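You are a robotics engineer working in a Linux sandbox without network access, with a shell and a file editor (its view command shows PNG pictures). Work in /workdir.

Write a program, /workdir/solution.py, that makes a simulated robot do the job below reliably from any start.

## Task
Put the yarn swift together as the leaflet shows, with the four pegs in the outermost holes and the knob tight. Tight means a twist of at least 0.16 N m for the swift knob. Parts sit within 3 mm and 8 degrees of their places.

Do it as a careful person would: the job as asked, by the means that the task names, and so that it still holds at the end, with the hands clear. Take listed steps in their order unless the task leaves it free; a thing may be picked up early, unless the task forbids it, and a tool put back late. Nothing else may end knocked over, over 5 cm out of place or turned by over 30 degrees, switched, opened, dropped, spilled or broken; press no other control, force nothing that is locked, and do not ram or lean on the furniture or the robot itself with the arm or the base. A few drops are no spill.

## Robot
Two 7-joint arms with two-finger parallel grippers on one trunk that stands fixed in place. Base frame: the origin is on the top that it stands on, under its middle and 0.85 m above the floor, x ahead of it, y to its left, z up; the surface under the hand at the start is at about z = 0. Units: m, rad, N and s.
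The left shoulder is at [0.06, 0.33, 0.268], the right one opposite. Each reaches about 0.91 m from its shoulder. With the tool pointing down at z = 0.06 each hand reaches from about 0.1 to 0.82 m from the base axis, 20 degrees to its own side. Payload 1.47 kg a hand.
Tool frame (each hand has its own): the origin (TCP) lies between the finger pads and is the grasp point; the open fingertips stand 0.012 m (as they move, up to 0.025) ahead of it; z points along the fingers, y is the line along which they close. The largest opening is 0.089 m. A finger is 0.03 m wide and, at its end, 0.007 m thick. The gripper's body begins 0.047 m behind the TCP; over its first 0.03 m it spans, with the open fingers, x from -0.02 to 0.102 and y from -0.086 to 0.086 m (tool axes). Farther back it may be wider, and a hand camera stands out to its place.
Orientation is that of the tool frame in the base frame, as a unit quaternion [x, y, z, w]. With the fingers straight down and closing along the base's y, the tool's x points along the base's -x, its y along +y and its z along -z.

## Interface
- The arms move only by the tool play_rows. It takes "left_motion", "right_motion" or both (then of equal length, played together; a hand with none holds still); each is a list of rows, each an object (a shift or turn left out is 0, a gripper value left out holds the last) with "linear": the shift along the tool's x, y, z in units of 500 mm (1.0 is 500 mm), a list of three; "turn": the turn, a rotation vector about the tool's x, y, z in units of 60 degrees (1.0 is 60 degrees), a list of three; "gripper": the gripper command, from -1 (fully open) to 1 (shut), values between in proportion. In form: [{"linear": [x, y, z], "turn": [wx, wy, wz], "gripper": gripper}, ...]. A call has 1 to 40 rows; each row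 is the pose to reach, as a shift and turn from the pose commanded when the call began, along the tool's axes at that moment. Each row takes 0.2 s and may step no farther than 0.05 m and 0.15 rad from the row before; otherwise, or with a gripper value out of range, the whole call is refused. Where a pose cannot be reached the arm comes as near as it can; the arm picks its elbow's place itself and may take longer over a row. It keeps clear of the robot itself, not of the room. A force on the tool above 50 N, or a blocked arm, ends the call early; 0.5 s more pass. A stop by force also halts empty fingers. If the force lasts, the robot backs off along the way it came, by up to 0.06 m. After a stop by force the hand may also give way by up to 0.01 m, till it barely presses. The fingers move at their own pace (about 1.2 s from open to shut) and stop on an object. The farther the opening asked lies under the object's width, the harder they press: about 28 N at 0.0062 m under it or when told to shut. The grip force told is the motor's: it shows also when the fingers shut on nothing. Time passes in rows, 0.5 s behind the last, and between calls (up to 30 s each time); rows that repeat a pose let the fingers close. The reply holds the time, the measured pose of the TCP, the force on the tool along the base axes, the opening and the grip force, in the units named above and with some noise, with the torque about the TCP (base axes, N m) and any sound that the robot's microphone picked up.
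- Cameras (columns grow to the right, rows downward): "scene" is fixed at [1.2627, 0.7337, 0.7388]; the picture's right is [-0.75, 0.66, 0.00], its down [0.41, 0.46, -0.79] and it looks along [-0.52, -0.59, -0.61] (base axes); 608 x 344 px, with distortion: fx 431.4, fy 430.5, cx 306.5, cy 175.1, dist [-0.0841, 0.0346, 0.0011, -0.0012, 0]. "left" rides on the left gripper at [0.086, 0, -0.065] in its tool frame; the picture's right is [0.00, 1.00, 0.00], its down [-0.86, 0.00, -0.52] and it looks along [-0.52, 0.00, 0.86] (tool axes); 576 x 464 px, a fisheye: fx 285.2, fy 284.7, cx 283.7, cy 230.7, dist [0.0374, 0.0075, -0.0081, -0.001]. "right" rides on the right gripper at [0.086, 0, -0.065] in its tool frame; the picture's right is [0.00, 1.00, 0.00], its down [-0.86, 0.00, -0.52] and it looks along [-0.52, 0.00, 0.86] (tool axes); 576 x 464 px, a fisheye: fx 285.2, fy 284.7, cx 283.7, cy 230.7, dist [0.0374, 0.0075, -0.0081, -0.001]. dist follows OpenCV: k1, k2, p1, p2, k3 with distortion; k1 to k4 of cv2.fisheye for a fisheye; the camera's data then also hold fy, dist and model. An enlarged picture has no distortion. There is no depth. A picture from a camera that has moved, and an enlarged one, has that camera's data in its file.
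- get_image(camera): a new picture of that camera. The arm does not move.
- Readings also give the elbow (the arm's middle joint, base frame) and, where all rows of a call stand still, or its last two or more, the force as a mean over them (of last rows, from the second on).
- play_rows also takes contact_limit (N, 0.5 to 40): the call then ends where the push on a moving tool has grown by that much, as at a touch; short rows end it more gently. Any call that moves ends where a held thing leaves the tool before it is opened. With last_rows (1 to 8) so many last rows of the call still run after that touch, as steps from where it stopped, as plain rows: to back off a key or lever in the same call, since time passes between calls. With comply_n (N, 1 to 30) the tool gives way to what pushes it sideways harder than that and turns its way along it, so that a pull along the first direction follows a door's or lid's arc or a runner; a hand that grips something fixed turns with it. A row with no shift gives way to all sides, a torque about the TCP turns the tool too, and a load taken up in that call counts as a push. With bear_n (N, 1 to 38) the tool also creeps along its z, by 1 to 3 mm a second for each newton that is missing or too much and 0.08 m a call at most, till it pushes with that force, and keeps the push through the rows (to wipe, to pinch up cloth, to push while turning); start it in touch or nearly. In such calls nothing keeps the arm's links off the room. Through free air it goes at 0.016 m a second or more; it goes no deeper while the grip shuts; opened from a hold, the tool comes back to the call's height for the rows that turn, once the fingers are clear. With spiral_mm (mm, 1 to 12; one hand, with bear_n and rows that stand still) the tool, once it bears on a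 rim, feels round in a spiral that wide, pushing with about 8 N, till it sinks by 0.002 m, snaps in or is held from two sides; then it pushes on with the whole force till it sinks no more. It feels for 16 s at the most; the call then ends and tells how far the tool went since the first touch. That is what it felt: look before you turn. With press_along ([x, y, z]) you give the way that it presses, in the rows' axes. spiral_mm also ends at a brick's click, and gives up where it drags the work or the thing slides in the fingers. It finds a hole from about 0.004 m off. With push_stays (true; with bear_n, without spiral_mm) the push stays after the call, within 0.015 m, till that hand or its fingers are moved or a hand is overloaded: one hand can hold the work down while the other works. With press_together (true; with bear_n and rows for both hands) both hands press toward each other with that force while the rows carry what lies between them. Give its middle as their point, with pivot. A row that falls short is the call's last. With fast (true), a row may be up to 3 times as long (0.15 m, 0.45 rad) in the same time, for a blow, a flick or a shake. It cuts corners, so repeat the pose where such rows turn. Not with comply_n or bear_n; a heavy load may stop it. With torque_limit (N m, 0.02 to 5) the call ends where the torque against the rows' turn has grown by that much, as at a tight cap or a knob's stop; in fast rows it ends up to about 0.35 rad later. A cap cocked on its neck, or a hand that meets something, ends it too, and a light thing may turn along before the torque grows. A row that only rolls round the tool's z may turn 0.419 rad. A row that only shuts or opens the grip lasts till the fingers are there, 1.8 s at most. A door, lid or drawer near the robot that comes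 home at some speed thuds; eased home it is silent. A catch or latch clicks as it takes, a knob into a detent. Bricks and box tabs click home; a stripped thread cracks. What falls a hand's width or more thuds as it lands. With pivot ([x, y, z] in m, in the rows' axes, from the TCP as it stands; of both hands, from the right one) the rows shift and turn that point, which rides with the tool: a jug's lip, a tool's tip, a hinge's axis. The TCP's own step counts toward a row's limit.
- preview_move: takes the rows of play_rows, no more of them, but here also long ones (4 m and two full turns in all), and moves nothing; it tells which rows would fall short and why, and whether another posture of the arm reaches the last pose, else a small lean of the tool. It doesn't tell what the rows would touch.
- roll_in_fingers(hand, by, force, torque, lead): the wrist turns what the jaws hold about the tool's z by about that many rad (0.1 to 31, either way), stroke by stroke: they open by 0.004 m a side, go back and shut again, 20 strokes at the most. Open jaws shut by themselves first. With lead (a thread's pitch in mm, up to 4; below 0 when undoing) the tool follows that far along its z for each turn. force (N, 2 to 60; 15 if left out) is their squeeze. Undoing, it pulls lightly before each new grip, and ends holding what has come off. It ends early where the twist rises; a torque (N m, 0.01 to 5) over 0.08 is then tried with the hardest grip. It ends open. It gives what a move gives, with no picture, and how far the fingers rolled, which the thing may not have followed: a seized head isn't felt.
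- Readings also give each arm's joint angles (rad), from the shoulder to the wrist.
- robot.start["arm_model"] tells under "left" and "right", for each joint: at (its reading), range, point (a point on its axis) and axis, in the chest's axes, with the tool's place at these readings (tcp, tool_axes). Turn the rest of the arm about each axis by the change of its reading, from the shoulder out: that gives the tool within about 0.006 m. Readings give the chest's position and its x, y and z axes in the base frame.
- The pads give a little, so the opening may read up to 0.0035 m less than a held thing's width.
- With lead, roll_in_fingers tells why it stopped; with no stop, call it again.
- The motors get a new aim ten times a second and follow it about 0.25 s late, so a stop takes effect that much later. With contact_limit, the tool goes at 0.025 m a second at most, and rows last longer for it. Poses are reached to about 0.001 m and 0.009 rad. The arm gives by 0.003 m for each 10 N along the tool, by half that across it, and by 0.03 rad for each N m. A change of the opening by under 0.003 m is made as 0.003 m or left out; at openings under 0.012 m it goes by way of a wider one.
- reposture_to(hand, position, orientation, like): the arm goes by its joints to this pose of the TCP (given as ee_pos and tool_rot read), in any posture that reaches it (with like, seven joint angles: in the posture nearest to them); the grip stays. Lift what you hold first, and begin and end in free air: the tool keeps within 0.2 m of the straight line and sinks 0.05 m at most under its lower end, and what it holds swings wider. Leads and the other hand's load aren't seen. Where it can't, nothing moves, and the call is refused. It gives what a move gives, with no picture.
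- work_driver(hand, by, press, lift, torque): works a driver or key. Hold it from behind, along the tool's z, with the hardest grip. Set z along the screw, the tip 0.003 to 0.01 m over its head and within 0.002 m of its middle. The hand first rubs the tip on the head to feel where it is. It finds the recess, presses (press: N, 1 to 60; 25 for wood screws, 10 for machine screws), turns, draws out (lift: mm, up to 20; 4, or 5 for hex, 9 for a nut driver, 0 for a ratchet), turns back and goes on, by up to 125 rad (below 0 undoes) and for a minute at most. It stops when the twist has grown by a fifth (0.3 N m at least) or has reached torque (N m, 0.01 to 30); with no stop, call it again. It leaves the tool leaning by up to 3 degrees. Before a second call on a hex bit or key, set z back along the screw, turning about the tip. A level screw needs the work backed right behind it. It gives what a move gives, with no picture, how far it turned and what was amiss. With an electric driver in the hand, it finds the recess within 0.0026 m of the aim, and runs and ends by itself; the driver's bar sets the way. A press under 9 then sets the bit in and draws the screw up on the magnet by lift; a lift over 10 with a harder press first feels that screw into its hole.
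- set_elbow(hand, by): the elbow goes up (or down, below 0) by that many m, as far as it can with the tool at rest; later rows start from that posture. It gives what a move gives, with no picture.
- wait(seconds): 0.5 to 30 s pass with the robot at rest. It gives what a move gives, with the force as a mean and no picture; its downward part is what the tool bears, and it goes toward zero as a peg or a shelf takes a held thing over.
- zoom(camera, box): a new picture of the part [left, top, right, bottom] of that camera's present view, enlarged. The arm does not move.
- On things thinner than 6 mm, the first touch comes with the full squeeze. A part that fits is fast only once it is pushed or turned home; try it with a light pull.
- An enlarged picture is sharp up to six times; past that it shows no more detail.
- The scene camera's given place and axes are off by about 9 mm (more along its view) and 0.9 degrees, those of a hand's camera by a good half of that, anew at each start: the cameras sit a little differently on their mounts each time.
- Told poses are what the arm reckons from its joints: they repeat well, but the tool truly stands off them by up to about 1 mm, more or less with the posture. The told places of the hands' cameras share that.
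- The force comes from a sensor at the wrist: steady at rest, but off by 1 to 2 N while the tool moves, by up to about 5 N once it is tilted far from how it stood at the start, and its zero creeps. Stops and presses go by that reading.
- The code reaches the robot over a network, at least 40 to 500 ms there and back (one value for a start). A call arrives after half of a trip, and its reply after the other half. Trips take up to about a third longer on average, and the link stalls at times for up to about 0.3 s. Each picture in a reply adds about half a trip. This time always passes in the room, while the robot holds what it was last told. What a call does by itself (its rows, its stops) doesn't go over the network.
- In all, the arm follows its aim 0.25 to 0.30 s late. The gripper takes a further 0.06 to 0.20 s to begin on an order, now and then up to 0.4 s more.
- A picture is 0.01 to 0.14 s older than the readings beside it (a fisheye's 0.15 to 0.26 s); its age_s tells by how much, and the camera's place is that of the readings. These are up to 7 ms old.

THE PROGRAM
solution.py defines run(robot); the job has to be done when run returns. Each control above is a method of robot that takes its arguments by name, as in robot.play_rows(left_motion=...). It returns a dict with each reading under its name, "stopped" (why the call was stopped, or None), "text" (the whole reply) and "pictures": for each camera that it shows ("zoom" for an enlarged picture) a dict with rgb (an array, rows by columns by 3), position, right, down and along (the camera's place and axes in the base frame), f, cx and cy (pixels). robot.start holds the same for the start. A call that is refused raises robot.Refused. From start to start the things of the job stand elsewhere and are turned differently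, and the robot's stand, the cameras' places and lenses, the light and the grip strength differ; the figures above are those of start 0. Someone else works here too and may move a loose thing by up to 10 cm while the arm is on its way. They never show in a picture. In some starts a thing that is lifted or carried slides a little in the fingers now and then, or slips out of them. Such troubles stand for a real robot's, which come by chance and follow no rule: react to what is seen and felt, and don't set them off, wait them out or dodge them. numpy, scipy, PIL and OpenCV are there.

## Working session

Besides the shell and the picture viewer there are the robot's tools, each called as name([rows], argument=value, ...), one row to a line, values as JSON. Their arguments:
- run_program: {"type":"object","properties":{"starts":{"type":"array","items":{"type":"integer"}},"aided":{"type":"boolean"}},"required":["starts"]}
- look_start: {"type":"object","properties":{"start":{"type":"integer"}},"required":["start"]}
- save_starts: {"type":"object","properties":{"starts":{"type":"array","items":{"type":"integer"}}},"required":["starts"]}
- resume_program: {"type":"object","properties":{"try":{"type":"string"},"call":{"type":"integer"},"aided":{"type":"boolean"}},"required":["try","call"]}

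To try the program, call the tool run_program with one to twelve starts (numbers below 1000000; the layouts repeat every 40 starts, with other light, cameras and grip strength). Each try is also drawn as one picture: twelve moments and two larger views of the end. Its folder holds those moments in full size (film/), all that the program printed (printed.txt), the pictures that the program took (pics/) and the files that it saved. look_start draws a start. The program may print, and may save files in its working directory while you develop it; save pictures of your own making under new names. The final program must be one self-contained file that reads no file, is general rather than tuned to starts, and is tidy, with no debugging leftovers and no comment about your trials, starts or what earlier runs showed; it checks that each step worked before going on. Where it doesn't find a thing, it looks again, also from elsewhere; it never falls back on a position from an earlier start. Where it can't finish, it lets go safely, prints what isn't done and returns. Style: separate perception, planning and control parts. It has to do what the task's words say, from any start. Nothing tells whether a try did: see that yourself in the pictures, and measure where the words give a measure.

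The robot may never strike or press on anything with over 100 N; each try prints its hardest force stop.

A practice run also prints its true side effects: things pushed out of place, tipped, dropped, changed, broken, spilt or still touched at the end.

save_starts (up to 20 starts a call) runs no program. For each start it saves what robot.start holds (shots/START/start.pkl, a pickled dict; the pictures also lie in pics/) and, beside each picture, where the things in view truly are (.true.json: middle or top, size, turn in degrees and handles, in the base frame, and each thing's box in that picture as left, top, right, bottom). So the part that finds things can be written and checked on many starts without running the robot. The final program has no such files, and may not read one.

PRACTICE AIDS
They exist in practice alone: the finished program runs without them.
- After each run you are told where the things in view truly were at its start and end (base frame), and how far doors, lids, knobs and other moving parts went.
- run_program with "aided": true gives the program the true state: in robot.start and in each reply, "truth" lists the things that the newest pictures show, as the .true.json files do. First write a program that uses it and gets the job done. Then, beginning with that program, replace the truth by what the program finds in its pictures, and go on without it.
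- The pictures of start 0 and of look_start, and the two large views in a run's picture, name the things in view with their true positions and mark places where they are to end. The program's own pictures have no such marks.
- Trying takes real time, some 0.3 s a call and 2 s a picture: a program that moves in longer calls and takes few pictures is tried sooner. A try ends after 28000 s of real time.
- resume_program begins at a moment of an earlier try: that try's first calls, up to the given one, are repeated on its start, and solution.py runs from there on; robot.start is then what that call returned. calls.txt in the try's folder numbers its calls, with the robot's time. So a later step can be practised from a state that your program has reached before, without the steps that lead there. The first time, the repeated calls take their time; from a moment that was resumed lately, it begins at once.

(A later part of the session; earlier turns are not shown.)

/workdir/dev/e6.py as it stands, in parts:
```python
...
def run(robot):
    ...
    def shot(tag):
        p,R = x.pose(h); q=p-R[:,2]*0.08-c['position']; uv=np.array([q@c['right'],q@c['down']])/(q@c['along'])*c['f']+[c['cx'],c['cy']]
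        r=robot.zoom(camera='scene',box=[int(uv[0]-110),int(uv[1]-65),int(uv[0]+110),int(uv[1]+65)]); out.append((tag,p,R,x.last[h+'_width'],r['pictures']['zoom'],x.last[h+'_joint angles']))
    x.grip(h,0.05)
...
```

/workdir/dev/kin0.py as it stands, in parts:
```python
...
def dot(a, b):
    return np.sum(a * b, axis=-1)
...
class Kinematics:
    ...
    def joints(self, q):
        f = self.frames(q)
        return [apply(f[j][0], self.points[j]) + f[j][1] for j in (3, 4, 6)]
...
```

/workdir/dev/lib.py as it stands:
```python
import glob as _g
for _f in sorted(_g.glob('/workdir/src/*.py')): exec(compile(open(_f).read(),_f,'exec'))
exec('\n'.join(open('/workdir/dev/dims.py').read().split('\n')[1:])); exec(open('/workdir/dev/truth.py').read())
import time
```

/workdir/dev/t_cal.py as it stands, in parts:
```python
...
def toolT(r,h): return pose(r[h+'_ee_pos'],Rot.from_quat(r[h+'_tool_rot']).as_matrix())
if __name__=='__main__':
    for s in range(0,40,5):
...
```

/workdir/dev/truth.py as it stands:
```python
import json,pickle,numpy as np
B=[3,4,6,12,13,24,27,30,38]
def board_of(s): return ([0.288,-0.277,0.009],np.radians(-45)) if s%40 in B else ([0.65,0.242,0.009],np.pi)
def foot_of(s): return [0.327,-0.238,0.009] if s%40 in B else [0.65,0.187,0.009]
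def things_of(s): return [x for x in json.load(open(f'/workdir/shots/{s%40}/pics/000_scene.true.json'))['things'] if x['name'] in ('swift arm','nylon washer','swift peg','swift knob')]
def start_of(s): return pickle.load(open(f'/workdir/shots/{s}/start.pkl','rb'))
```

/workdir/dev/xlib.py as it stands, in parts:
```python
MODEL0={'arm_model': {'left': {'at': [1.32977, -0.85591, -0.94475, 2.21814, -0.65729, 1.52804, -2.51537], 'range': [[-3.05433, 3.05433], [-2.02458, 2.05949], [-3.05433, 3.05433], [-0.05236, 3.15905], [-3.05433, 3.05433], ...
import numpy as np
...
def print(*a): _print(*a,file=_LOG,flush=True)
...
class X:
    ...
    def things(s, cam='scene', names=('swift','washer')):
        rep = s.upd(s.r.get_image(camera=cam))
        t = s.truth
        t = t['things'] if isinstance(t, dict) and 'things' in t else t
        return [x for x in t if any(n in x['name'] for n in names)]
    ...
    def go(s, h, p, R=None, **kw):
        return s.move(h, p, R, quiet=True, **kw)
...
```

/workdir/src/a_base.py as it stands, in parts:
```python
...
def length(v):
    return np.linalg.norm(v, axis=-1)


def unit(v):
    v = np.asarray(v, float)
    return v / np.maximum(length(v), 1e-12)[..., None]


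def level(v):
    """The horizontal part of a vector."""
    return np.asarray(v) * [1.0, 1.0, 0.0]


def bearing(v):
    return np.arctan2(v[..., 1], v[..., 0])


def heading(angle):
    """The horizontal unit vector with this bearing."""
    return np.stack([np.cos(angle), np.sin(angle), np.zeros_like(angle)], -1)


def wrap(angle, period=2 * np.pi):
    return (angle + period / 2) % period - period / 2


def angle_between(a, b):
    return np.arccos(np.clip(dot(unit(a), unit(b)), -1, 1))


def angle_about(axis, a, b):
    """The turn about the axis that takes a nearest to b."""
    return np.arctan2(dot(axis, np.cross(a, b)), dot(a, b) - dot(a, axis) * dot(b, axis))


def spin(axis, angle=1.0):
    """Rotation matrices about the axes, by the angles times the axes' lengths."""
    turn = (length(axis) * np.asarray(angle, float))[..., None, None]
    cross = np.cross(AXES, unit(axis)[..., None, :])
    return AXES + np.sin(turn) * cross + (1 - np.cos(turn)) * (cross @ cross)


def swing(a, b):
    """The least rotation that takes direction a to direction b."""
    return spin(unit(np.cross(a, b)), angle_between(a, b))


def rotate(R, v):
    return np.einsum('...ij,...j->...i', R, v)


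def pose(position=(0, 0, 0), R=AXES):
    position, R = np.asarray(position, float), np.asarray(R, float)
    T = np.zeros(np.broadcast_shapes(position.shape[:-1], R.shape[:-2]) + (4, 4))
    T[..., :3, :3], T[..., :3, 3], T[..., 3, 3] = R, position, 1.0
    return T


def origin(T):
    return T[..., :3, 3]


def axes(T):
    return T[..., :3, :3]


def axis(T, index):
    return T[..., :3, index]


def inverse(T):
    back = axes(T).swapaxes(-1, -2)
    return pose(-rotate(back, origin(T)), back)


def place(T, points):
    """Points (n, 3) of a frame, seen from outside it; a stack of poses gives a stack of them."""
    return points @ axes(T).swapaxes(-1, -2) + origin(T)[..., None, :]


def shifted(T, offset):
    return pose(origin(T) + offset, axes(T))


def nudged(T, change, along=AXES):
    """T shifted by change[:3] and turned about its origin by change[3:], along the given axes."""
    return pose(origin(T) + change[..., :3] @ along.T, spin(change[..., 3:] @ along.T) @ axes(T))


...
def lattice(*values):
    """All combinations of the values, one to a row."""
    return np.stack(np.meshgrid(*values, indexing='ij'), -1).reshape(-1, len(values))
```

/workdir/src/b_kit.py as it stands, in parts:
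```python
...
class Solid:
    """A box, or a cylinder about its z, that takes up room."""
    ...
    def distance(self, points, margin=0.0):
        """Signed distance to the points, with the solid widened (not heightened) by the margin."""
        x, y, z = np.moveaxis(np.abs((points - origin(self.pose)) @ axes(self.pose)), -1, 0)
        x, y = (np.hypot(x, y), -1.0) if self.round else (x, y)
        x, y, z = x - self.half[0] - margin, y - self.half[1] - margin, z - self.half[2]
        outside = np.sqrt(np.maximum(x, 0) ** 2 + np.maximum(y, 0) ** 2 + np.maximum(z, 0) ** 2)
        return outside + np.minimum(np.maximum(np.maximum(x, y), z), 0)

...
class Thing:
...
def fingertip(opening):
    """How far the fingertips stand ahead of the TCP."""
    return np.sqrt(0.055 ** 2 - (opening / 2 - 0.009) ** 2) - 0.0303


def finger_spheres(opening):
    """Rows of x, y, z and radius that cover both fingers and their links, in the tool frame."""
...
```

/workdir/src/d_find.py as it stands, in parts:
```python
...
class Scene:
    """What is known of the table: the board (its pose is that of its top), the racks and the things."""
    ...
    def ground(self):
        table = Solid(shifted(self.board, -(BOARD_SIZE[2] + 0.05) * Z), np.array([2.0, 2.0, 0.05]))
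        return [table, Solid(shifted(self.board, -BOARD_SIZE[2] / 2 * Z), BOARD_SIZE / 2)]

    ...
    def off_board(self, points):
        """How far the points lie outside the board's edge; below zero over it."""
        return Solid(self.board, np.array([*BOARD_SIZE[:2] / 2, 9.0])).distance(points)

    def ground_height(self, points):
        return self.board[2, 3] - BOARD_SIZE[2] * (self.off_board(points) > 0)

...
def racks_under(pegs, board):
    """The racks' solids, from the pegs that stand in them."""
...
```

```bash
cd /workdir && cat > src/e_plan.py <<'E'


# ======================================================================================
# Planning: arm postures
# ======================================================================================

SIDES = ('left', 'right')
DOWN = np.diag([-1.0, 1.0, -1.0])       # the tool's axes with the fingers straight down
ELBOW_OUT = np.radians(22)              # the preferred lean of the elbow, away from the other arm


class Arm:
    """The kinematics and the bulk of one arm."""

    def __init__(self, start, side):
        model = start['arm_model'][side]
        chest = pose(start['chest position'], np.array(start['chest axes']).T)
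        self.outward = 1.0 if side == 'left' else -1.0
        self.rest = np.array(model['at'])
        self.low, self.high = np.array(model['range']).T
        self.points = place(chest, np.array(model['point']))
        self.axes = unit(np.array(model['axis']) @ axes(chest).T)
        self.rest_tool = chest @ pose(model['tcp'], Rotation.from_matrix(np.array(model['tool_axes']).T).as_matrix())
        self.shoulder, _, upper, elbow, wrist, _, flange = self.points
        inward = -0.075 * self.outward * self.axes[1]
        bulk = [(1, self.shoulder + inward, self.shoulder + 0.3 * (upper - self.shoulder) + inward, 2, 0.06),
                (1, self.shoulder, upper, 4, 0.06), (3, elbow, elbow + 0.07 * self.outward * self.axes[3], 2, 0.058),
                (3, elbow, wrist, 6, 0.062), (5, flange, flange - 0.05 * self.axes[6] * np.sign(
                    self.axes[6] @ axis(self.rest_tool, 2)), 2, 0.048)]
        self.carrier = np.concatenate([[joint] * count for joint, _, _, count, _ in bulk])
        self.centres = np.concatenate([np.linspace(a, b, count) for _, a, b, count, _ in bulk])
        self.radii = np.concatenate([[radius] * count for *_, count, radius in bulk])

    def frames(self, q):
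        """For each joint, the motion of the link behind it from where it is at the model's readings."""
        T, out = pose(), []
        for j in range(7):
            turn = spin(self.axes[j], q[..., j] - self.rest[j])
            T = T @ pose(self.points[j] - turn @ self.points[j], turn)
            out.append(T)
        return np.stack(out, -3)

    def tool(self, q):
        return self.frames(q)[..., 6, :, :] @ self.rest_tool

    def spheres(self, q, carried):
        """Centres and radii of the spheres that cover the links and, after them, what the tool carries."""
        frames = self.frames(q)
        links = frames[..., self.carrier, :, :]
        centres = rotate(axes(links), self.centres) + origin(links)
        tool = frames[..., 6, :, :] @ self.rest_tool
        return np.concatenate([centres, place(tool, carried[:, :3])], -2), np.concatenate([self.radii, carried[:, 3]])

    def postures(self, tools, samples=88):
        """Inverse kinematics, by stepping through the last joint: (tool index, joint angles, elbow lean, stretch)."""
        a, (S, _, _, E, W, _, F) = self.axes, self.points
        index = np.repeat(np.arange(len(tools)), samples)
        d7 = np.tile(np.linspace(self.low[6] + 0.05, self.high[6] - 0.05, samples) - self.rest[6], len(tools))
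        motion, back = (tools @ inverse(self.rest_tool))[index], spin(a[6], -d7)
        reach = rotate(axes(motion), back @ (W - F) + F) + origin(motion) - S
        u, v = W - E, S - E
        across = length(np.cross(u, a[3])) * length(np.cross(v, a[3]))
        cos4 = (u @ u + v @ v - 2 * (u @ a[3]) * (v @ a[3]) - dot(reach, reach)) / (2 * across)
        index, d7, R6, reach, cos4 = (x[np.abs(cos4) < 1] for x in (index, d7, axes(motion) @ back, reach, cos4))
        fold = angle_about(a[3], u, v)
        d4 = fold - np.sign(fold) * np.arccos(cos4)
        R4, line = spin(a[3], d4), unit(reach)
        aim = swing(R4 @ u - v, line)
        a5, a6 = aim @ R4 @ a[4], R6 @ a[5]
        along = dot(a5, line) * dot(a6, line)
        cosine, sine = dot(a5, a6) - along, dot(np.cross(line, a5), a6)
        ratio = (a[4] @ a[5] - along) / np.maximum(np.hypot(cosine, sine), 1e-9)
        R3 = spin(line, np.arctan2(sine, cosine) + [[1], [-1]] * np.arccos(np.clip(ratio, -1, 1))) @ aim
        lean = -self.outward * angle_about(line, Z, R3 @ -v)
        branch, keep = np.nonzero((np.abs(ratio) < 1) & (np.abs(lean - ELBOW_OUT) < 0.9))
        R3, lean = R3[branch, keep], lean[branch, keep]
        upper, wrist = R3 @ a[2], (R3 @ R4[keep]).swapaxes(1, 2) @ R6[keep]
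        d1 = angle_about(a[0], a[1], np.array([1, -1])[:, None, None] * np.cross(a[0], upper))
        d2 = angle_about(a[1], a[2], rotate(spin(a[0], -d1), upper))
        d3 = angle_about(a[2], a[1], spin(a[1], -d2) @ spin(a[0], -d1) @ R3 @ a[1])
        d5 = angle_about(a[4], a[5], wrist @ a[5])
        d6 = angle_about(a[5], a[4], spin(a[4], -d5) @ wrist @ a[4])
        middle = (self.low + self.high) / 2
        q = wrap(np.stack(np.broadcast_arrays(d1, d2, d3, d4[keep], d5, d6, d7[keep]), -1) + self.rest - middle) + middle
        branch, good = np.nonzero(np.all((q > self.low + 0.03) & (q < self.high - 0.03), -1) & (np.abs(q[..., 2]) < 1.9))
        return index[keep][good], q[branch, good], lean[good], length(reach[keep][good])


def least_of_each(index, cost, values, count):
    """For each index below count: the value with the least cost, and that cost (inf where there is none)."""
    order = np.argsort(-cost)
    best, least = np.zeros((count, values.shape[1])), np.full(count, np.inf)
    best[index[order]], least[index[order]] = values[order], cost[order]
    return best, least


def gaps(solids, centres, radii, margin=0.0):
    """For each solid, how near the spheres come to it (over the last axis of spheres)."""
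    return np.array([(s.distance(centres, margin) - radii).min(-1) for s in solids] + [np.ones(centres.shape[:-2])])


def sphere_gap(centres, radii, others, other_radii):
    return (length(centres[..., :, None, :] - others[..., None, :, :]) - radii[:, None] - other_radii).min((-1, -2))


def shortfall(gap, wanted):
    """0 where the gap is as wanted or more, 1 where it is shut."""
    return np.maximum(1 - gap / wanted, 0)


def between(a, b, count):
    """Evenly spaced poses from a to b."""
    share = np.linspace(0, 1, count)[:, None]
    turn = Rotation.from_matrix(axes(b) @ axes(a).T).as_rotvec()
    return nudged(a, share * np.concatenate([origin(b) - origin(a), turn]))


def backed_off(tools, distance):
    return shifted(tools, -distance * axis(tools, 2))


# ======================================================================================
# Planning: grasps, placings, viewpoints and routes
# ======================================================================================

COARSE_HAND = np.concatenate([PALM_SPHERES[21:], mm([[0, 35, -20, 35], [0, -35, -20, 35], [0, 0, 5, 25]])])
HOVER, LIFT, RETREAT = 0.07, 0.03, 0.05


def approach_opening(kind):
    return kind.width + 0.013


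def release_opening(kind):
    return kind.width + 0.008


def hand_spheres(*openings):
    return np.concatenate([PALM_SPHERES] + [finger_spheres(opening) for opening in openings])


def part_spheres(kind, hold):
    """Spheres that cover a held part, in the tool frame."""
    half = kind.solids[0].half
    radius = half.min()
    centres = lattice(*[np.linspace(radius - h, h - radius, int(np.ceil(1.2 * (h - radius) / radius)) + 1) for h in half])
    return np.column_stack([place(hold, centres), np.full(len(centres), radius)])


def holds(kind):
    """The ways to hold a part, as its poses in the tool frame; the fingertips end above its underside."""
    out, tip = [], fingertip(kind.width)
    for lean in np.radians(kind.leans):
        R = spin(Y, lean) @ DOWN
        low_side = -np.sign(lean)
        anchor = [0, 0, tip - 0.016] if kind is PEG else [0.007 * low_side * (kind.sides != 2), 0, tip - 0.006]
        height = kind.grip_span[0] - (R @ [0.0145 * low_side, 0, tip])[2]
        out.append(inverse(pose(height * Z - level(R @ anchor), R)))
    return np.array(out)


def pad_contact(kind, hold):
    """Over what length the pads lie against a part held so."""
    points = place(hold, np.linspace(*kind.grip_span, 30)[:, None] * Z)
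    depth = fingertip(kind.width) - PAD_INSET - points[..., 2]
    inside = (np.abs(points[..., 0]) < PAD_HALF_WIDTH) & (depth > 0) & (depth < PAD_LENGTH)
    return inside.mean(-1) * np.ptp(kind.grip_span)


def turns_about(kind, T):
    """The part's pose, turned about its own z in all the ways that leave it looking the same."""
    count = kind.sides or 24
    if kind is KNOB:
        T = T @ pose(R=spin(Z, np.pi / 12))
    elif not kind.sides and abs(axis(T, 2)[2]) < 0.99:
        T = T @ pose(R=spin(Z, angle_about(axis(T, 2), axis(T, 1), np.cross(Z, axis(T, 2)))))
    return T @ pose(R=spin(Z, np.arange(count) * 2 * np.pi / count))


@dataclass
class Goal:
    """Where a part is to sit, the straight way down to there, and how far short of it the fingers let go."""
    pose: np.ndarray
    depth: float
    short: float = 0.0015
    upright: bool = False           # the tool has to stand along the part's axis


@dataclass
class Reach:
    """A tool pose for one hand, and the posture in which the arm comes to it."""
    side: str
    tool: np.ndarray
    posture: np.ndarray
    cost: float


class Planner:
    def __init__(self, start, scene):
        self.arms = {side: Arm(start, side) for side in SIDES}
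        self.scene = scene
        self.trunk = [Solid(pose(0.35 * Z), np.array([0.04, 0.04, 0.35]), True)] + [
            Solid(pose(level(arm.shoulder) + 0.165 * Z), np.array([0.066, 0.066, 0.165]), True) for arm in self.arms.values()]

    def exposure(self, side, centres, radii, ceiling):
        """How far the spheres dip below the ceiling away from the board, where nothing is known of the table."""
        away = np.minimum(self.scene.off_board(centres) - 0.09, length(level(centres - self.arms[side].shoulder)) - 0.15)
        return np.minimum(np.clip(away + radii, 0, 0.1), np.clip(ceiling - centres[..., 2] + radii, 0, 0.1)).max(-1) / 0.1

    def body_gap(self, side, centres, radii):
        """How near the forearm and hand come to the trunk, to their own upper arm and to the table."""
        carrier = self.arms[side].carrier
        near, far = np.sum(carrier == 1), len(carrier) - 5
        outer, outer_radii = centres[..., far:, :], radii[far:]
        own = sphere_gap(outer, outer_radii, centres[..., :near, :], radii[:near])
        trunk = gaps(self.trunk, centres[..., near:, :], radii[near:]).min(0)
        table = (centres[..., near:len(carrier), 2] - radii[near:len(carrier)]).min(-1) - 0.1
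        return np.minimum(np.minimum(own, trunk), table + 0.04)

    def postures(self, side, tools, near=None):
        """The easiest posture for each tool pose and its cost; with near, the nearest posture and how far it is."""
        arm = self.arms[side]
        index, q, lean, stretch = arm.postures(tools)
        if near is not None:
            return least_of_each(index, np.abs(q - np.broadcast_to(near, (len(tools), 7))[index]).max(1), q, len(tools))
        centres, radii = arm.spheres(q, COARSE_HAND)
        gap = self.body_gap(side, centres, radii)
        other = level(self.arms[SIDES[side == 'left']].shoulder)
        crowding = Solid(pose(other + 0.25 * Z), np.array([0.085, 0.085, 0.25]), True).distance(centres) - radii
        cost = (((lean - ELBOW_OUT) / 0.45) ** 2 + 3 * shortfall(np.minimum(q - arm.low, arm.high - q).min(1), 0.35) ** 2
                + 2 * (np.maximum(stretch - 0.61, 0) / 0.03) ** 2 + 3 * (np.abs(q[:, 4]) > 1.75)
                + 6 * shortfall(gap, 0.05) ** 2 + 6 * shortfall(crowding.min(1), 0.06) ** 2
                + 3 * self.exposure(side, centres, radii, 0.3))
        return least_of_each(index, np.where(gap > 0.005, cost, np.inf), q, len(tools))

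    def crowding(self, paths, spheres, solids):
        """The cost of how near the hand comes to things along each path of tool poses; inf where it touches."""
        centres = place(paths, spheres[:, :3]).reshape(len(paths), -1, 3)
        radii, middle = np.tile(spheres[:, 3], paths.shape[1]), origin(paths).mean((0, 1))
        room = gaps([s for s in solids if s.distance(middle) < 0.22], centres, radii, 0.002)
        floor = gaps(self.scene.ground(), centres, radii).min(0)
        cost = (0.008 / (np.maximum(room, 0) + 0.004)) ** 2
        return np.where((room.min(0) > 0) & (floor > 0), cost.sum(0), np.inf)

    def rate(self, side, tools, cost, stops, now):
        """Adds the arm's cost to that of each tool pose; the arm comes from stops[0] and passes the others."""
        cost, postures = cost.copy(), np.zeros((len(tools), 7))
        live = np.flatnonzero(np.isfinite(cost))
        if len(live):
            q, strain = self.postures(side, tools[live])
            cost[live] += strain
            live, q = live[np.isfinite(strain)], q[np.isfinite(strain)]
        for stop in stops[::-1] if len(live) else ():
            postures[live], change = self.postures(side, stop[live], q)
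            cost[live] += np.where(change < 0.9, change, np.inf)
        return cost + 0.25 * np.abs(postures - now).max(1), postures

    def grasp_paths(self, tools):
        return np.stack([backed_off(tools, d) for d in np.linspace(0, HOVER, 5)] + [shifted(tools, LIFT * Z)], 1)

    def grasps(self, thing, side, now, ways=None):
        """Tool poses that take the thing, with their costs and postures; a row for each way to hold it."""
        kind, solids = thing.kind, self.scene.solids([thing])
        ways = holds(kind) if ways is None else ways
        frames = turns_about(kind, thing.pose)
        tools = (frames[None] @ inverse(ways)[:, None]).reshape(-1, 4, 4)
        spheres = hand_spheres(approach_opening(kind), kind.width)
        under = [s for s in solids if s.pose[2, 3] + s.half[2] < thing.pose[2, 3]]
        depth = gaps(self.scene.ground() + under, place(tools, spheres[:, :3]), spheres[:, 3]).min(0)
        tools = shifted(tools, np.clip(0.0008 - depth, 0, 0.02)[:, None] * Z)
        contact = pad_contact(kind, inverse(tools) @ thing.pose)
        cost = np.where(contact > 0.003, 0.008 / (contact + 1e-6), np.inf) + 1.5 * angle_between(axis(tools, 2), -Z)
        live = np.isfinite(cost)
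        if live.any():
            cost[live] += self.crowding(self.grasp_paths(tools[live]), spheres, solids)
        cost, postures = self.rate(side, tools, cost, [backed_off(tools, HOVER), shifted(tools, LIFT * Z)], now)
        return [x.reshape(len(ways), len(frames), *x.shape[1:]) for x in (tools, cost, postures)]

    def placings(self, thing, goal, side, now, ways):
        """Tool poses that set the held thing down at the goal, with their costs and postures; a row for each hold."""
        kind = thing.kind
        frames = turns_about(kind, shifted(goal.pose, goal.short * Z))
        tools = (frames[None] @ inverse(ways)[:, None]).reshape(-1, 4, 4)
        lean = angle_between(axis(tools, 2), -Z)
        above = shifted(tools, (goal.depth + 0.02) * Z)
        paths = np.stack([tools, shifted(tools, goal.depth / 2 * Z), above, backed_off(tools, RETREAT / 2),
                          backed_off(tools, RETREAT)], 1)
        cost = self.crowding(paths, hand_spheres(release_opening(kind)), self.scene.solids([thing])) + 1.5 * lean
        cost[goal.upright & (lean > 0.1)] = np.inf
        cost, postures = self.rate(side, tools, cost, [above, backed_off(tools, RETREAT)], now)
        return [x.reshape(len(ways), len(frames), *x.shape[1:]) for x in (tools, cost, postures)]

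    def pick(self, thing, goal, joints, bias):
        """The best grasp of the thing from which the same hand can put it at the goal; None if there is none."""
        best = None
        for side in sorted(bias, key=bias.get):
            if best is not None and best.cost < bias[side] + 3:
                break
            tools, cost, postures = self.grasps(thing, side, joints[side])
            usable = np.isfinite(cost).any(1)
            if usable.any():
                onward = self.placings(thing, goal, side, joints[side], holds(thing.kind)[usable])[1]
                cost[usable] += onward.min(1)[:, None] + bias[side]
                best = min(filter(None, [best, cheapest(side, tools, cost, postures)]), key=lambda r: r.cost, default=None)
        return best

    def put(self, thing, goal, side, now, hold):
        return cheapest(side, *self.placings(thing, goal, side, now, hold[None]))

    def viewpoints(self, target, distance, side, now, mount, opening, avoid=(), without=()):
        """The best tool pose for looking down on the target, from another side than the places to avoid."""
        yaw, tilt, across, up = np.radians(lattice(np.arange(0, 360, 30), [0, 15, 30], [-22, 0, 22], [0, 22])).T
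        R = spin(Z, yaw) @ spin(Y, tilt) @ DOWN
        sight = rotate(R @ axes(mount), unit(np.stack([np.tan(across), -np.tan(up), np.ones_like(up)], -1)))
        eyes = target - distance * sight
        tools = pose(eyes - R @ origin(mount), R)
        solids, spheres = self.scene.solids(), hand_spheres(opening)
        room = gaps(solids + self.scene.ground(), place(tools, spheres[:, :3]), spheres[:, 3]).min(0)
        cost = np.where(room > 0.025, 6 * angle_between(sight, -Z) ** 2, np.inf)
        rays = np.linspace(target - 0.02 * sight, eyes, 25, axis=1)
        cost += 8 * shortfall(gaps(self.scene.solids(without), rays, 0.0).min(0), 0.018) * bool(without)
        for eye in avoid:
            cost += 8 * shortfall(angle_between(eyes - target, eye - target), 0.6)
        return cheapest(side, tools, *self.rate(side, tools, cost, [tools], now))

    def raised(self, side, tool, posture, height):
        """The tool brought up to the height, and in toward the shoulder as far as its reach needs; with its posture."""
        if tool[2, 3] >= height:
            return tool, posture
        inward = unit(level(self.arms[side].shoulder - origin(tool)))
        tools = shifted(tool, (height - tool[2, 3]) * Z + np.array([0, 0.015, 0.03, 0.06, 0.1, 0.15])[:, None] * inward)
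        postures, change = self.postures(side, tools, posture)
        best = np.argmin(change + 0.25 * np.arange(len(tools)))
        return (tools[best], postures[best]) if change[best] < 1.2 else (tool, posture)

    def path_cost(self, side, postures, spheres, solids, wanted, tools=None):
        """The risk of going through these postures; with tools, the hand follows those poses exactly."""
        centres, radii = self.arms[side].spheres(postures, spheres)
        if tools is not None:
            centres[:, -len(spheres):] = place(tools, spheres[:, :3])
        moving = len(self.arms[side].carrier) - 5
        room = gaps(solids + self.scene.ground(), centres[:, moving:], radii[moving:]).min(0)
        room = room - min(room[0], room[-1], 0) * (tools is not None)
        body = self.body_gap(side, centres, radii)
        return (10 * shortfall(room.min(), wanted) + 100 * (room.min() < -0.001) + 10 * shortfall(body.min(), 0.02)
                + 4 * self.exposure(side, centres, radii, 0.32).mean())

    def routes(self, side, tool, posture, goal, spheres, without=()):
        """Ways to the goal, the safest first: (cost, pose to rise to, posture to swing to or None, postures passed)."""
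        solids, found = self.scene.solids(without), []
        if length(origin(goal.tool) - origin(tool)) < 0.15 and np.abs(goal.posture - posture).max() < 0.6:
            way = np.linspace(posture, goal.posture, 12)
            found.append((self.path_cost(side, way, spheres, solids, 0.008, between(tool, goal.tool, 12)) - 1, tool, None, way))
        for height in (0.0, 0.17, 0.21, 0.25, 0.3, 0.36):
            up, up_posture = self.raised(side, tool, posture, height)
            over, over_posture = self.raised(side, goal.tool, goal.posture, height)
            legs = [np.linspace(a, b, count) for a, b, count in
                    ((posture, up_posture, 8), (up_posture, over_posture, 30), (over_posture, goal.posture, 8))]
            cost = (self.path_cost(side, legs[1], spheres, solids, 0.03) + 3 * height
                    + 0.3 * self.path_cost(side, legs[0], spheres, solids, 0.003, between(tool, up, 8))
                    + 0.3 * self.path_cost(side, legs[2], spheres, solids, 0.003, between(over, goal.tool, 8)))
            found.append((cost, up, over_posture, np.concatenate(legs)))
        return sorted(found, key=lambda route: route[0])

    def arm_gap(self, side, postures, spheres, other_postures):
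        """For each posture of the other arm, how near this arm comes to its outer links in any of its postures."""
        other = self.arms[SIDES[side == 'left']]
        centres, radii = self.arms[side].spheres(postures[::3], spheres)
        others, other_radii = other.spheres(other_postures, COARSE_HAND)
        outer = np.sum(other.carrier == 1) - 1
        return sphere_gap(centres.reshape(-1, 3), np.tile(radii, len(centres)), others[:, outer:], other_radii[outer:])

    def parking(self, side, now, other_postures, other_spheres):
        """A high posture before the arm's own shoulder, turned outward as far as the other arm's work needs."""
        arm = self.arms[side]
        out, yaw = np.radians(lattice(np.arange(0, 101, 20), np.arange(0, 360, 45))).T
        tools = pose(level(arm.shoulder) + 0.33 * heading(arm.outward * out) + 0.37 * Z, spin(Z, yaw) @ DOWN)
        cost, postures = self.rate(side, tools, 1.5 * out, [tools], now)
        room = self.arm_gap(SIDES[side == 'left'], other_postures, other_spheres, postures)
        return cheapest(side, tools, cost + 20 * shortfall(room, 0.12), postures)


def cheapest(side, tools, cost, postures):
    best = np.unravel_index(np.argmin(cost), cost.shape)
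    return Reach(side, tools[best], postures[best], cost[best]) if np.isfinite(cost[best]) else None


# ======================================================================================
# Planning: the places of the parts
# ======================================================================================

def spindle_goal(foot, kind, underside, angle=0.0):
    """The goal of a part that goes over the spindle till its underside is that high above the foot's sole."""
    T = pose(origin(foot.pose) + (underside + kind.height / 2) * Z, spin(Z, angle))
    short = ARM_HEIGHT / 2 + 0.0005 if kind is UPPER_ARM else 0.0015
    return Goal(T, SPINDLE_TOP - underside, short, kind is KNOB)


def arm_goal(foot, kind, angle):
    return spindle_goal(foot, kind, HUB_TOP + WASHER_HEIGHT, angle)


def peg_goal(arm_pose, end):
    """The goal of a peg in the outermost hole at that end (1 or -1) of an arm."""
    return Goal(arm_pose @ pose([end * HOLES[-1], 0, ARM_HEIGHT / 2 + PEG_LENGTH / 2 - TENON]), TENON)


def cross_angle(planner, foot, arms, later, joints, bias):
    """The bearing for the lower arm that leaves the most room for the arms, the holes and the parts taken later."""
    angles = np.radians(np.arange(0, 180, 7.5))
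    total = np.zeros(len(angles))
    laid = [[Thing(kind, arm_goal(foot, kind, a + turn).pose) for a in angles]
            for kind, turn in ((LOWER_ARM, 0), (UPPER_ARM, np.pi / 2))]
    others = planner.scene.solids([foot, *arms]) + planner.trunk
    for i, pair in enumerate(zip(*laid)):
        spheres = np.concatenate([part_spheres(arm.kind, arm.pose) for arm in pair])
        total[i] += 60 * shortfall(gaps(others, spheres[:, :3], spheres[:, 3]).min(), 0.035) ** 2
    for thing in [arms[1], *later]:
        options = [(tools, cost + bias[side]) for side in bias for tools, cost, _ in [planner.grasps(thing, side, joints[side])]]
        tools, cost = (np.concatenate([x.reshape(-1, *x.shape[2:]) for x in part]) for part in zip(*options))
        best = np.argsort(cost)[:40]
        paths, spheres = planner.grasp_paths(tools[best]), hand_spheres(approach_opening(thing.kind))
        for i, (lower, upper) in enumerate(zip(*laid)):
            solids = lower.solids() + (upper.solids() if thing is not arms[1] else [])
            movable = thing.kind in (WASHER, KNOB)
            least = np.min(cost[best] + planner.crowding(paths, spheres, solids))
            total[i] += min(least - np.nan_to_num(cost[best[0]], posinf=0), 6 if movable else 30)
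    peg, ways = Thing(PEG, pose()), holds(PEG)[[0, 3, 4]]
    for i in np.argsort(total)[:6]:
        for arm in (laid[0][i], laid[1][i]):
            goals = [(Thing(arm.kind, pose()), arm_goal(foot, arm.kind, bearing(axis(arm.pose, 0))), holds(arm.kind)[:3])]
            for thing, goal, hold in goals + [(peg, peg_goal(arm.pose, end), ways) for end in (1, -1)]:
                scene_things, planner.scene.things = planner.scene.things, [t for t in planner.scene.things if t not in arms]
                costs = [planner.placings(thing, goal, side, joints[side], hold)[1].min() + bias[side] for side in bias
                         if length(origin(goal.pose) - planner.arms[side].shoulder) < 0.9]
                planner.scene.things = scene_things
                total[i] += 0.5 * min([40, *costs])
        total[i] -= 1000
    return angles[np.argmin(total)]
E
cat > /tmp/t7.py <<'E'
exec(open('/workdir/dev/lib.py').read())
def truth_scene(s):
    p,yaw=board_of(s); sc=Scene(pose(p,spin(Z,yaw))); sc.things.append(Thing(FOOT,pose(foot_of(s))))
    for x in things_of(s):
        k={'nylon washer':WASHER,'swift peg':PEG,'swift knob':KNOB}.get(x['name']) or (LOWER_ARM if x['tilt']<90 else UPPER_ARM)
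        c=np.array(x['centre']); R=spin(Z,np.radians(x['yaw']))
        if 5<x['tilt']<90:
            g=unit(np.array([sc.off_board(c+.001*v)-sc.off_board(c) for v in AXES])); R=spin(np.cross(Z,g),np.radians(x['tilt']))
        if k is PEG: c[2]=.0705
        if k is KNOB and x['tilt']<5: c[2]=sc.ground_height(c)+.0115
        sc.things.append(Thing(k,pose(c,R)))
    sc.racks=racks_under([t for t in sc.things if t.kind is PEG],sc.board); return sc
if __name__=='__main__':
  for s in (0,3):
    st=start_of(s); sc=truth_scene(s); P=Planner(st,sc); J={h:np.array(st[h+'_joint angles']) for h in SIDES}; bias={'left':0,'right':3} if s not in B else {'left':3,'right':0}
    foot=sc.things[0]; of=lambda k:[t for t in sc.things if t.kind is k]; arms=of(LOWER_ARM)+of(UPPER_ARM); W=sorted(of(WASHER),key=lambda t:length(origin(t.pose)-origin(foot.pose)))
    t0=time.time(); a=cross_angle(P,foot,arms,W[1:]+of(KNOB)+of(PEG),J,bias); print('angle',np.degrees(a),time.time()-t0)
    def do(t,g):
        t0=time.time(); r=P.pick(t,g,J,bias)
        if r is None: print(t.kind.name,'NONE'); t.pose=g.pose; return
        hold=inverse(r.tool)@t.pose; p=P.put(t,g,r.side,r.posture,hold)
        d=lambda T:'yaw %4.0f tilt %3.0f'%(np.degrees(bearing(-axis(T,0))),np.degrees(np.arcsin(axis(T,0)[2])))
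        print('%-8s'%t.kind.name[-8:],origin(t.pose)[:2],r.side,'%.1f'%r.cost,d(r.tool),r.posture,'->',p and (d(p.tool),round(p.cost,1)),'%.1fs'%(time.time()-t0)); t.pose=g.pose
    do(W[0],spindle_goal(foot,WASHER,HUB_TOP)); do(arms[0],arm_goal(foot,LOWER_ARM,a)); do(arms[1],arm_goal(foot,UPPER_ARM,a+np.pi/2))
    do(W[1],spindle_goal(foot,WASHER,.075)); do(of(KNOB)[0],spindle_goal(foot,KNOB,SPINDLE_TOP-KNOB_SEAT))
    G=[peg_goal(t.pose,e) for t in arms for e in (1,-1)]; S=P.arms['left'].shoulder
    for t,g in zip(sorted(of(PEG),key=lambda t:length(origin(t.pose)-S)),sorted(G,key=lambda g:length(origin(g.pose)-S))): do(t,g)
E
python3 /tmp/t7.py
```

```text
angle 59.99999999999999 4.758281946182251
washer NONE
notch up [0.75 0.28] left 5.9 yaw  180 tilt   0 [-0.17  0.99  0.49  0.97 -0.42  1.26  0.24] -> ('yaw -120 tilt   0', np.float64(1.8)) 0.0s
tch down [0.55 0.34] left 5.2 yaw   -0 tilt   0 [-0.95  0.38  0.98  2.11 -0.41  0.86 -2.87] -> ('yaw  150 tilt   0', np.float64(3.1)) 0.0s
washer   [0.54 0.13] left 6.0 yaw  162 tilt   0 [-0.36  0.44  0.82  2.01 -0.42  0.87  0.38] -> ('yaw  150 tilt   0', np.float64(2.6)) 0.3s
knob     [0.41 0.24] left 4.4 yaw   80 tilt   0 [ 1.6  -0.67 -1.34  2.55 -0.82  0.96 -0.86] -> ('yaw   30 tilt   0', np.float64(1.3)) 0.1s
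peg      [0.42 0.19] left 1.3 yaw   -0 tilt   0 [ 1.64 -0.55 -1.15  2.36 -0.57  1.09 -2.31] -> ('yaw   -0 tilt   0', np.float64(0.4)) 1.0s
peg      [0.49 0.19] left 3.5 yaw   30 tilt   0 [ 1.97 -0.29 -1.58  2.15 -0.35  1.02 -2.04] -> ('yaw   30 tilt   0', np.float64(2.7)) 0.6s
peg      [0.81 0.19] left 3.6 yaw  135 tilt  24 [-0.2   0.79  0.47  1.24 -0.08  0.84 -0.66] -> ('yaw  135 tilt  24', np.float64(1.0)) 0.3s
peg      [0.88 0.19] left 5.0 yaw  150 tilt  46 [-0.17  0.79  0.4   1.48  0.39  0.21 -0.86] -> ('yaw  135 tilt  46', np.float64(1.8)) 0.1s
angle 0.0 8.719847202301025
washer   [ 0.27 -0.15] right 7.6 yaw  167 tilt -15 [ 1.64 -0.59 -1.12  2.68 -0.4   0.97  1.14] -> ('yaw  180 tilt -15', np.float64(2.3)) 0.2s
notch up [ 0.19 -0.23] right 11.0 yaw  -45 tilt   0 [ 1.71 -0.55 -0.77  2.81  2.62 -0.82  2.18] -> ('yaw  180 tilt   0', np.float64(2.8)) 0.1s
tch down [ 0.29 -0.42] right 7.4 yaw  135 tilt -15 [ 0.1  -0.37 -0.56  2.68 -0.12  1.03  0.45] -> ('yaw  -90 tilt -15', np.float64(3.0)) 0.1s
washer   [ 0.58 -0.39] right 6.4 yaw   45 tilt  14 [-0.47  0.59  0.58  1.68 -0.51  1.19  2.66] -> ('yaw  180 tilt -15', np.float64(3.2)) 0.5s
knob     [ 0.47 -0.29] right 8.1 yaw  -98 tilt   0 [-1.44  0.1   1.54  2.42 -0.15  0.72 -1.21] -> ('yaw  -90 tilt   0', np.float64(1.6)) 0.2s
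peg      [ 0.17 -0.08] right 3.6 yaw -165 tilt -12 [ 1.58 -0.55 -0.53  2.6  -0.12  1.17  0.93] -> ('yaw   75 tilt -12', np.float64(1.6)) 1.0s
peg      [ 0.22 -0.13] right 4.4 yaw  180 tilt -24 [ 1.45 -0.47 -0.77  2.5  -0.03  1.29  0.79] -> ('yaw -135 tilt -24', np.float64(1.9)) 0.9s
peg      [ 0.44 -0.35] right 2.9 yaw  135 tilt -12 [-1.86  0.43  1.82  2.24 -0.28  1.18  0.93] -> ('yaw   45 tilt -12', np.float64(1.6)) 1.1s
peg      [ 0.49 -0.4 ] right 1.8 yaw   45 tilt   0 [-1.78  0.53  1.76  2.22 -0.59  1.11  2.66] -> ('yaw   60 tilt   0', np.float64(1.0)) 1.0s
```

```bash
cd /workdir && ls -la . src dev runs && wc -l src/* dev/*
```

```text
.:
total 3096
drwxr-xr-x  8 agent agent    4096 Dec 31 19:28 .
drwxr-xr-x 22 root  root     4096 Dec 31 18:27 ..
drwxr-xr-x  2 agent agent    4096 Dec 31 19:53 dev
-rw-r--r--  1 agent agent     545 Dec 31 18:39 dump.py
-rw-r--r--  1 agent agent  438195 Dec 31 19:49 m1.png
-rw-r--r--  1 agent agent 2670742 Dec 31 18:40 m2.png
drwxr-xr-x  2 agent agent    4096 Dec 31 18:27 pics
drwxr-xr-x 17 agent agent    4096 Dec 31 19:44 runs
drwxr-xr-x 42 agent agent    4096 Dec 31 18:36 shots
-rw-r--r--  1 agent agent   12680 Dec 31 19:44 solution.py
drwxr-xr-x  2 agent agent    4096 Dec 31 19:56 src
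drwxr-xr-x  3 agent agent    4096 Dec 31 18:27 start0

dev:
total 100
drwxr-xr-x 2 agent agent 4096 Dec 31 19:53 .
drwxr-xr-x 8 agent agent 4096 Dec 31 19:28 ..
-rw-r--r-- 1 agent agent  648 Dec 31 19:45 ba.pkl
-rw-r--r-- 1 agent agent  256 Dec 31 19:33 corr0.npy
-rw-r--r-- 1 agent agent 2500 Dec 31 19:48 dims.py
-rw-r--r-- 1 agent agent 1381 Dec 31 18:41 e1.py
-rw-r--r-- 1 agent agent 1207 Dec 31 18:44 e2.py
-rw-r--r-- 1 agent agent 1818 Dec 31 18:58 e3.py
-rw-r--r-- 1 agent agent  651 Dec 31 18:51 e4.py
-rw-r--r-- 1 agent agent  934 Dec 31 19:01 e5.py
-rw-r--r-- 1 agent agent  886 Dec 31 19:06 e6.py
-rw-r--r-- 1 agent agent 2499 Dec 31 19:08 e7.py
-rw-r--r-- 1 agent agent  603 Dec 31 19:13 e8.py
-rw-r--r-- 1 agent agent 1572 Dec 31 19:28 e9.py
-rw-r--r-- 1 agent agent 4296 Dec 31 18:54 kin0.py
-rw-r--r-- 1 agent agent  202 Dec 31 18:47 last.sh
-rw-r--r-- 1 agent agent  232 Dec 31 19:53 lib.py
-rw-r--r-- 1 agent agent  599 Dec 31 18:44 mont.py
-rw-r--r-- 1 agent agent 2313 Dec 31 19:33 t_cal.py
-rw-r--r-- 1 agent agent  881 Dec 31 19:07 t_grip.py
-rw-r--r-- 1 agent agent  717 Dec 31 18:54 t_kin.py
-rw-r--r-- 1 agent agent  513 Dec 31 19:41 truth.py
-rw-r--r-- 1 agent agent 6809 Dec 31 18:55 xlib.py

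runs:
total 68
drwxr-xr-x 17 agent agent 4096 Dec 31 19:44 .
drwxr-xr-x  8 agent agent 4096 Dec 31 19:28 ..
drwxr-xr-x  4 agent agent 4096 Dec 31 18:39 003_start0
drwxr-xr-x  4 agent agent 4096 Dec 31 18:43 004_start0
drwxr-xr-x  4 agent agent 4096 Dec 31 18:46 005_start0
drwxr-xr-x  4 agent agent 4096 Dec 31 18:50 006_start0
drwxr-xr-x  4 agent agent 4096 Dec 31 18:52 007_start0
drwxr-xr-x  4 agent agent 4096 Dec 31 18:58 008_start0
drwxr-xr-x  4 agent agent 4096 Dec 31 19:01 009_start0
drwxr-xr-x  4 agent agent 4096 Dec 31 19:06 010_start0
drwxr-xr-x  4 agent agent 4096 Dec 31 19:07 011_start0
drwxr-xr-x  4 agent agent 4096 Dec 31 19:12 012_start0
drwxr-xr-x  4 agent agent 4096 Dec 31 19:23 013_start0
drwxr-xr-x  4 agent agent 4096 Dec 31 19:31 014_start0
drwxr-xr-x  4 agent agent 4096 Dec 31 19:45 015_start17
drwxr-xr-x  4 agent agent 4096 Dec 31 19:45 015_start20
drwxr-xr-x  4 agent agent 4096 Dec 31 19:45 015_start5

src:
total 76
drwxr-xr-x 2 agent agent  4096 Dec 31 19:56 .
drwxr-xr-x 8 agent agent  4096 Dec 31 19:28 ..
-rw-r--r-- 1 agent agent  3475 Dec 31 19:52 a_base.py
-rw-r--r-- 1 agent agent  9359 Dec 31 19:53 b_kit.py
-rw-r--r-- 1 agent agent  9660 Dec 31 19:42 c_fit.py
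-rw-r--r-- 1 agent agent  9969 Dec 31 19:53 d_find.py
-rw-r--r-- 1 agent agent 25121 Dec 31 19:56 e_plan.py
  125 src/a_base.py
  183 src/b_kit.py
  182 src/c_fit.py
  190 src/d_find.py
  439 src/e_plan.py
    5 dev/ba.pkl
    1 dev/corr0.npy
   33 dev/dims.py
   30 dev/e1.py
   29 dev/e2.py
   38 dev/e3.py
   12 dev/e4.py
   19 dev/e5.py
   14 dev/e6.py
   37 dev/e7.py
   10 dev/e8.py
   24 dev/e9.py
   85 dev/kin0.py
    1 dev/last.sh
    4 dev/lib.py
   12 dev/mont.py
   34 dev/t_cal.py
   16 dev/t_grip.py
   11 dev/t_kin.py
    6 dev/truth.py
   79 dev/xlib.py
 1619 total
```

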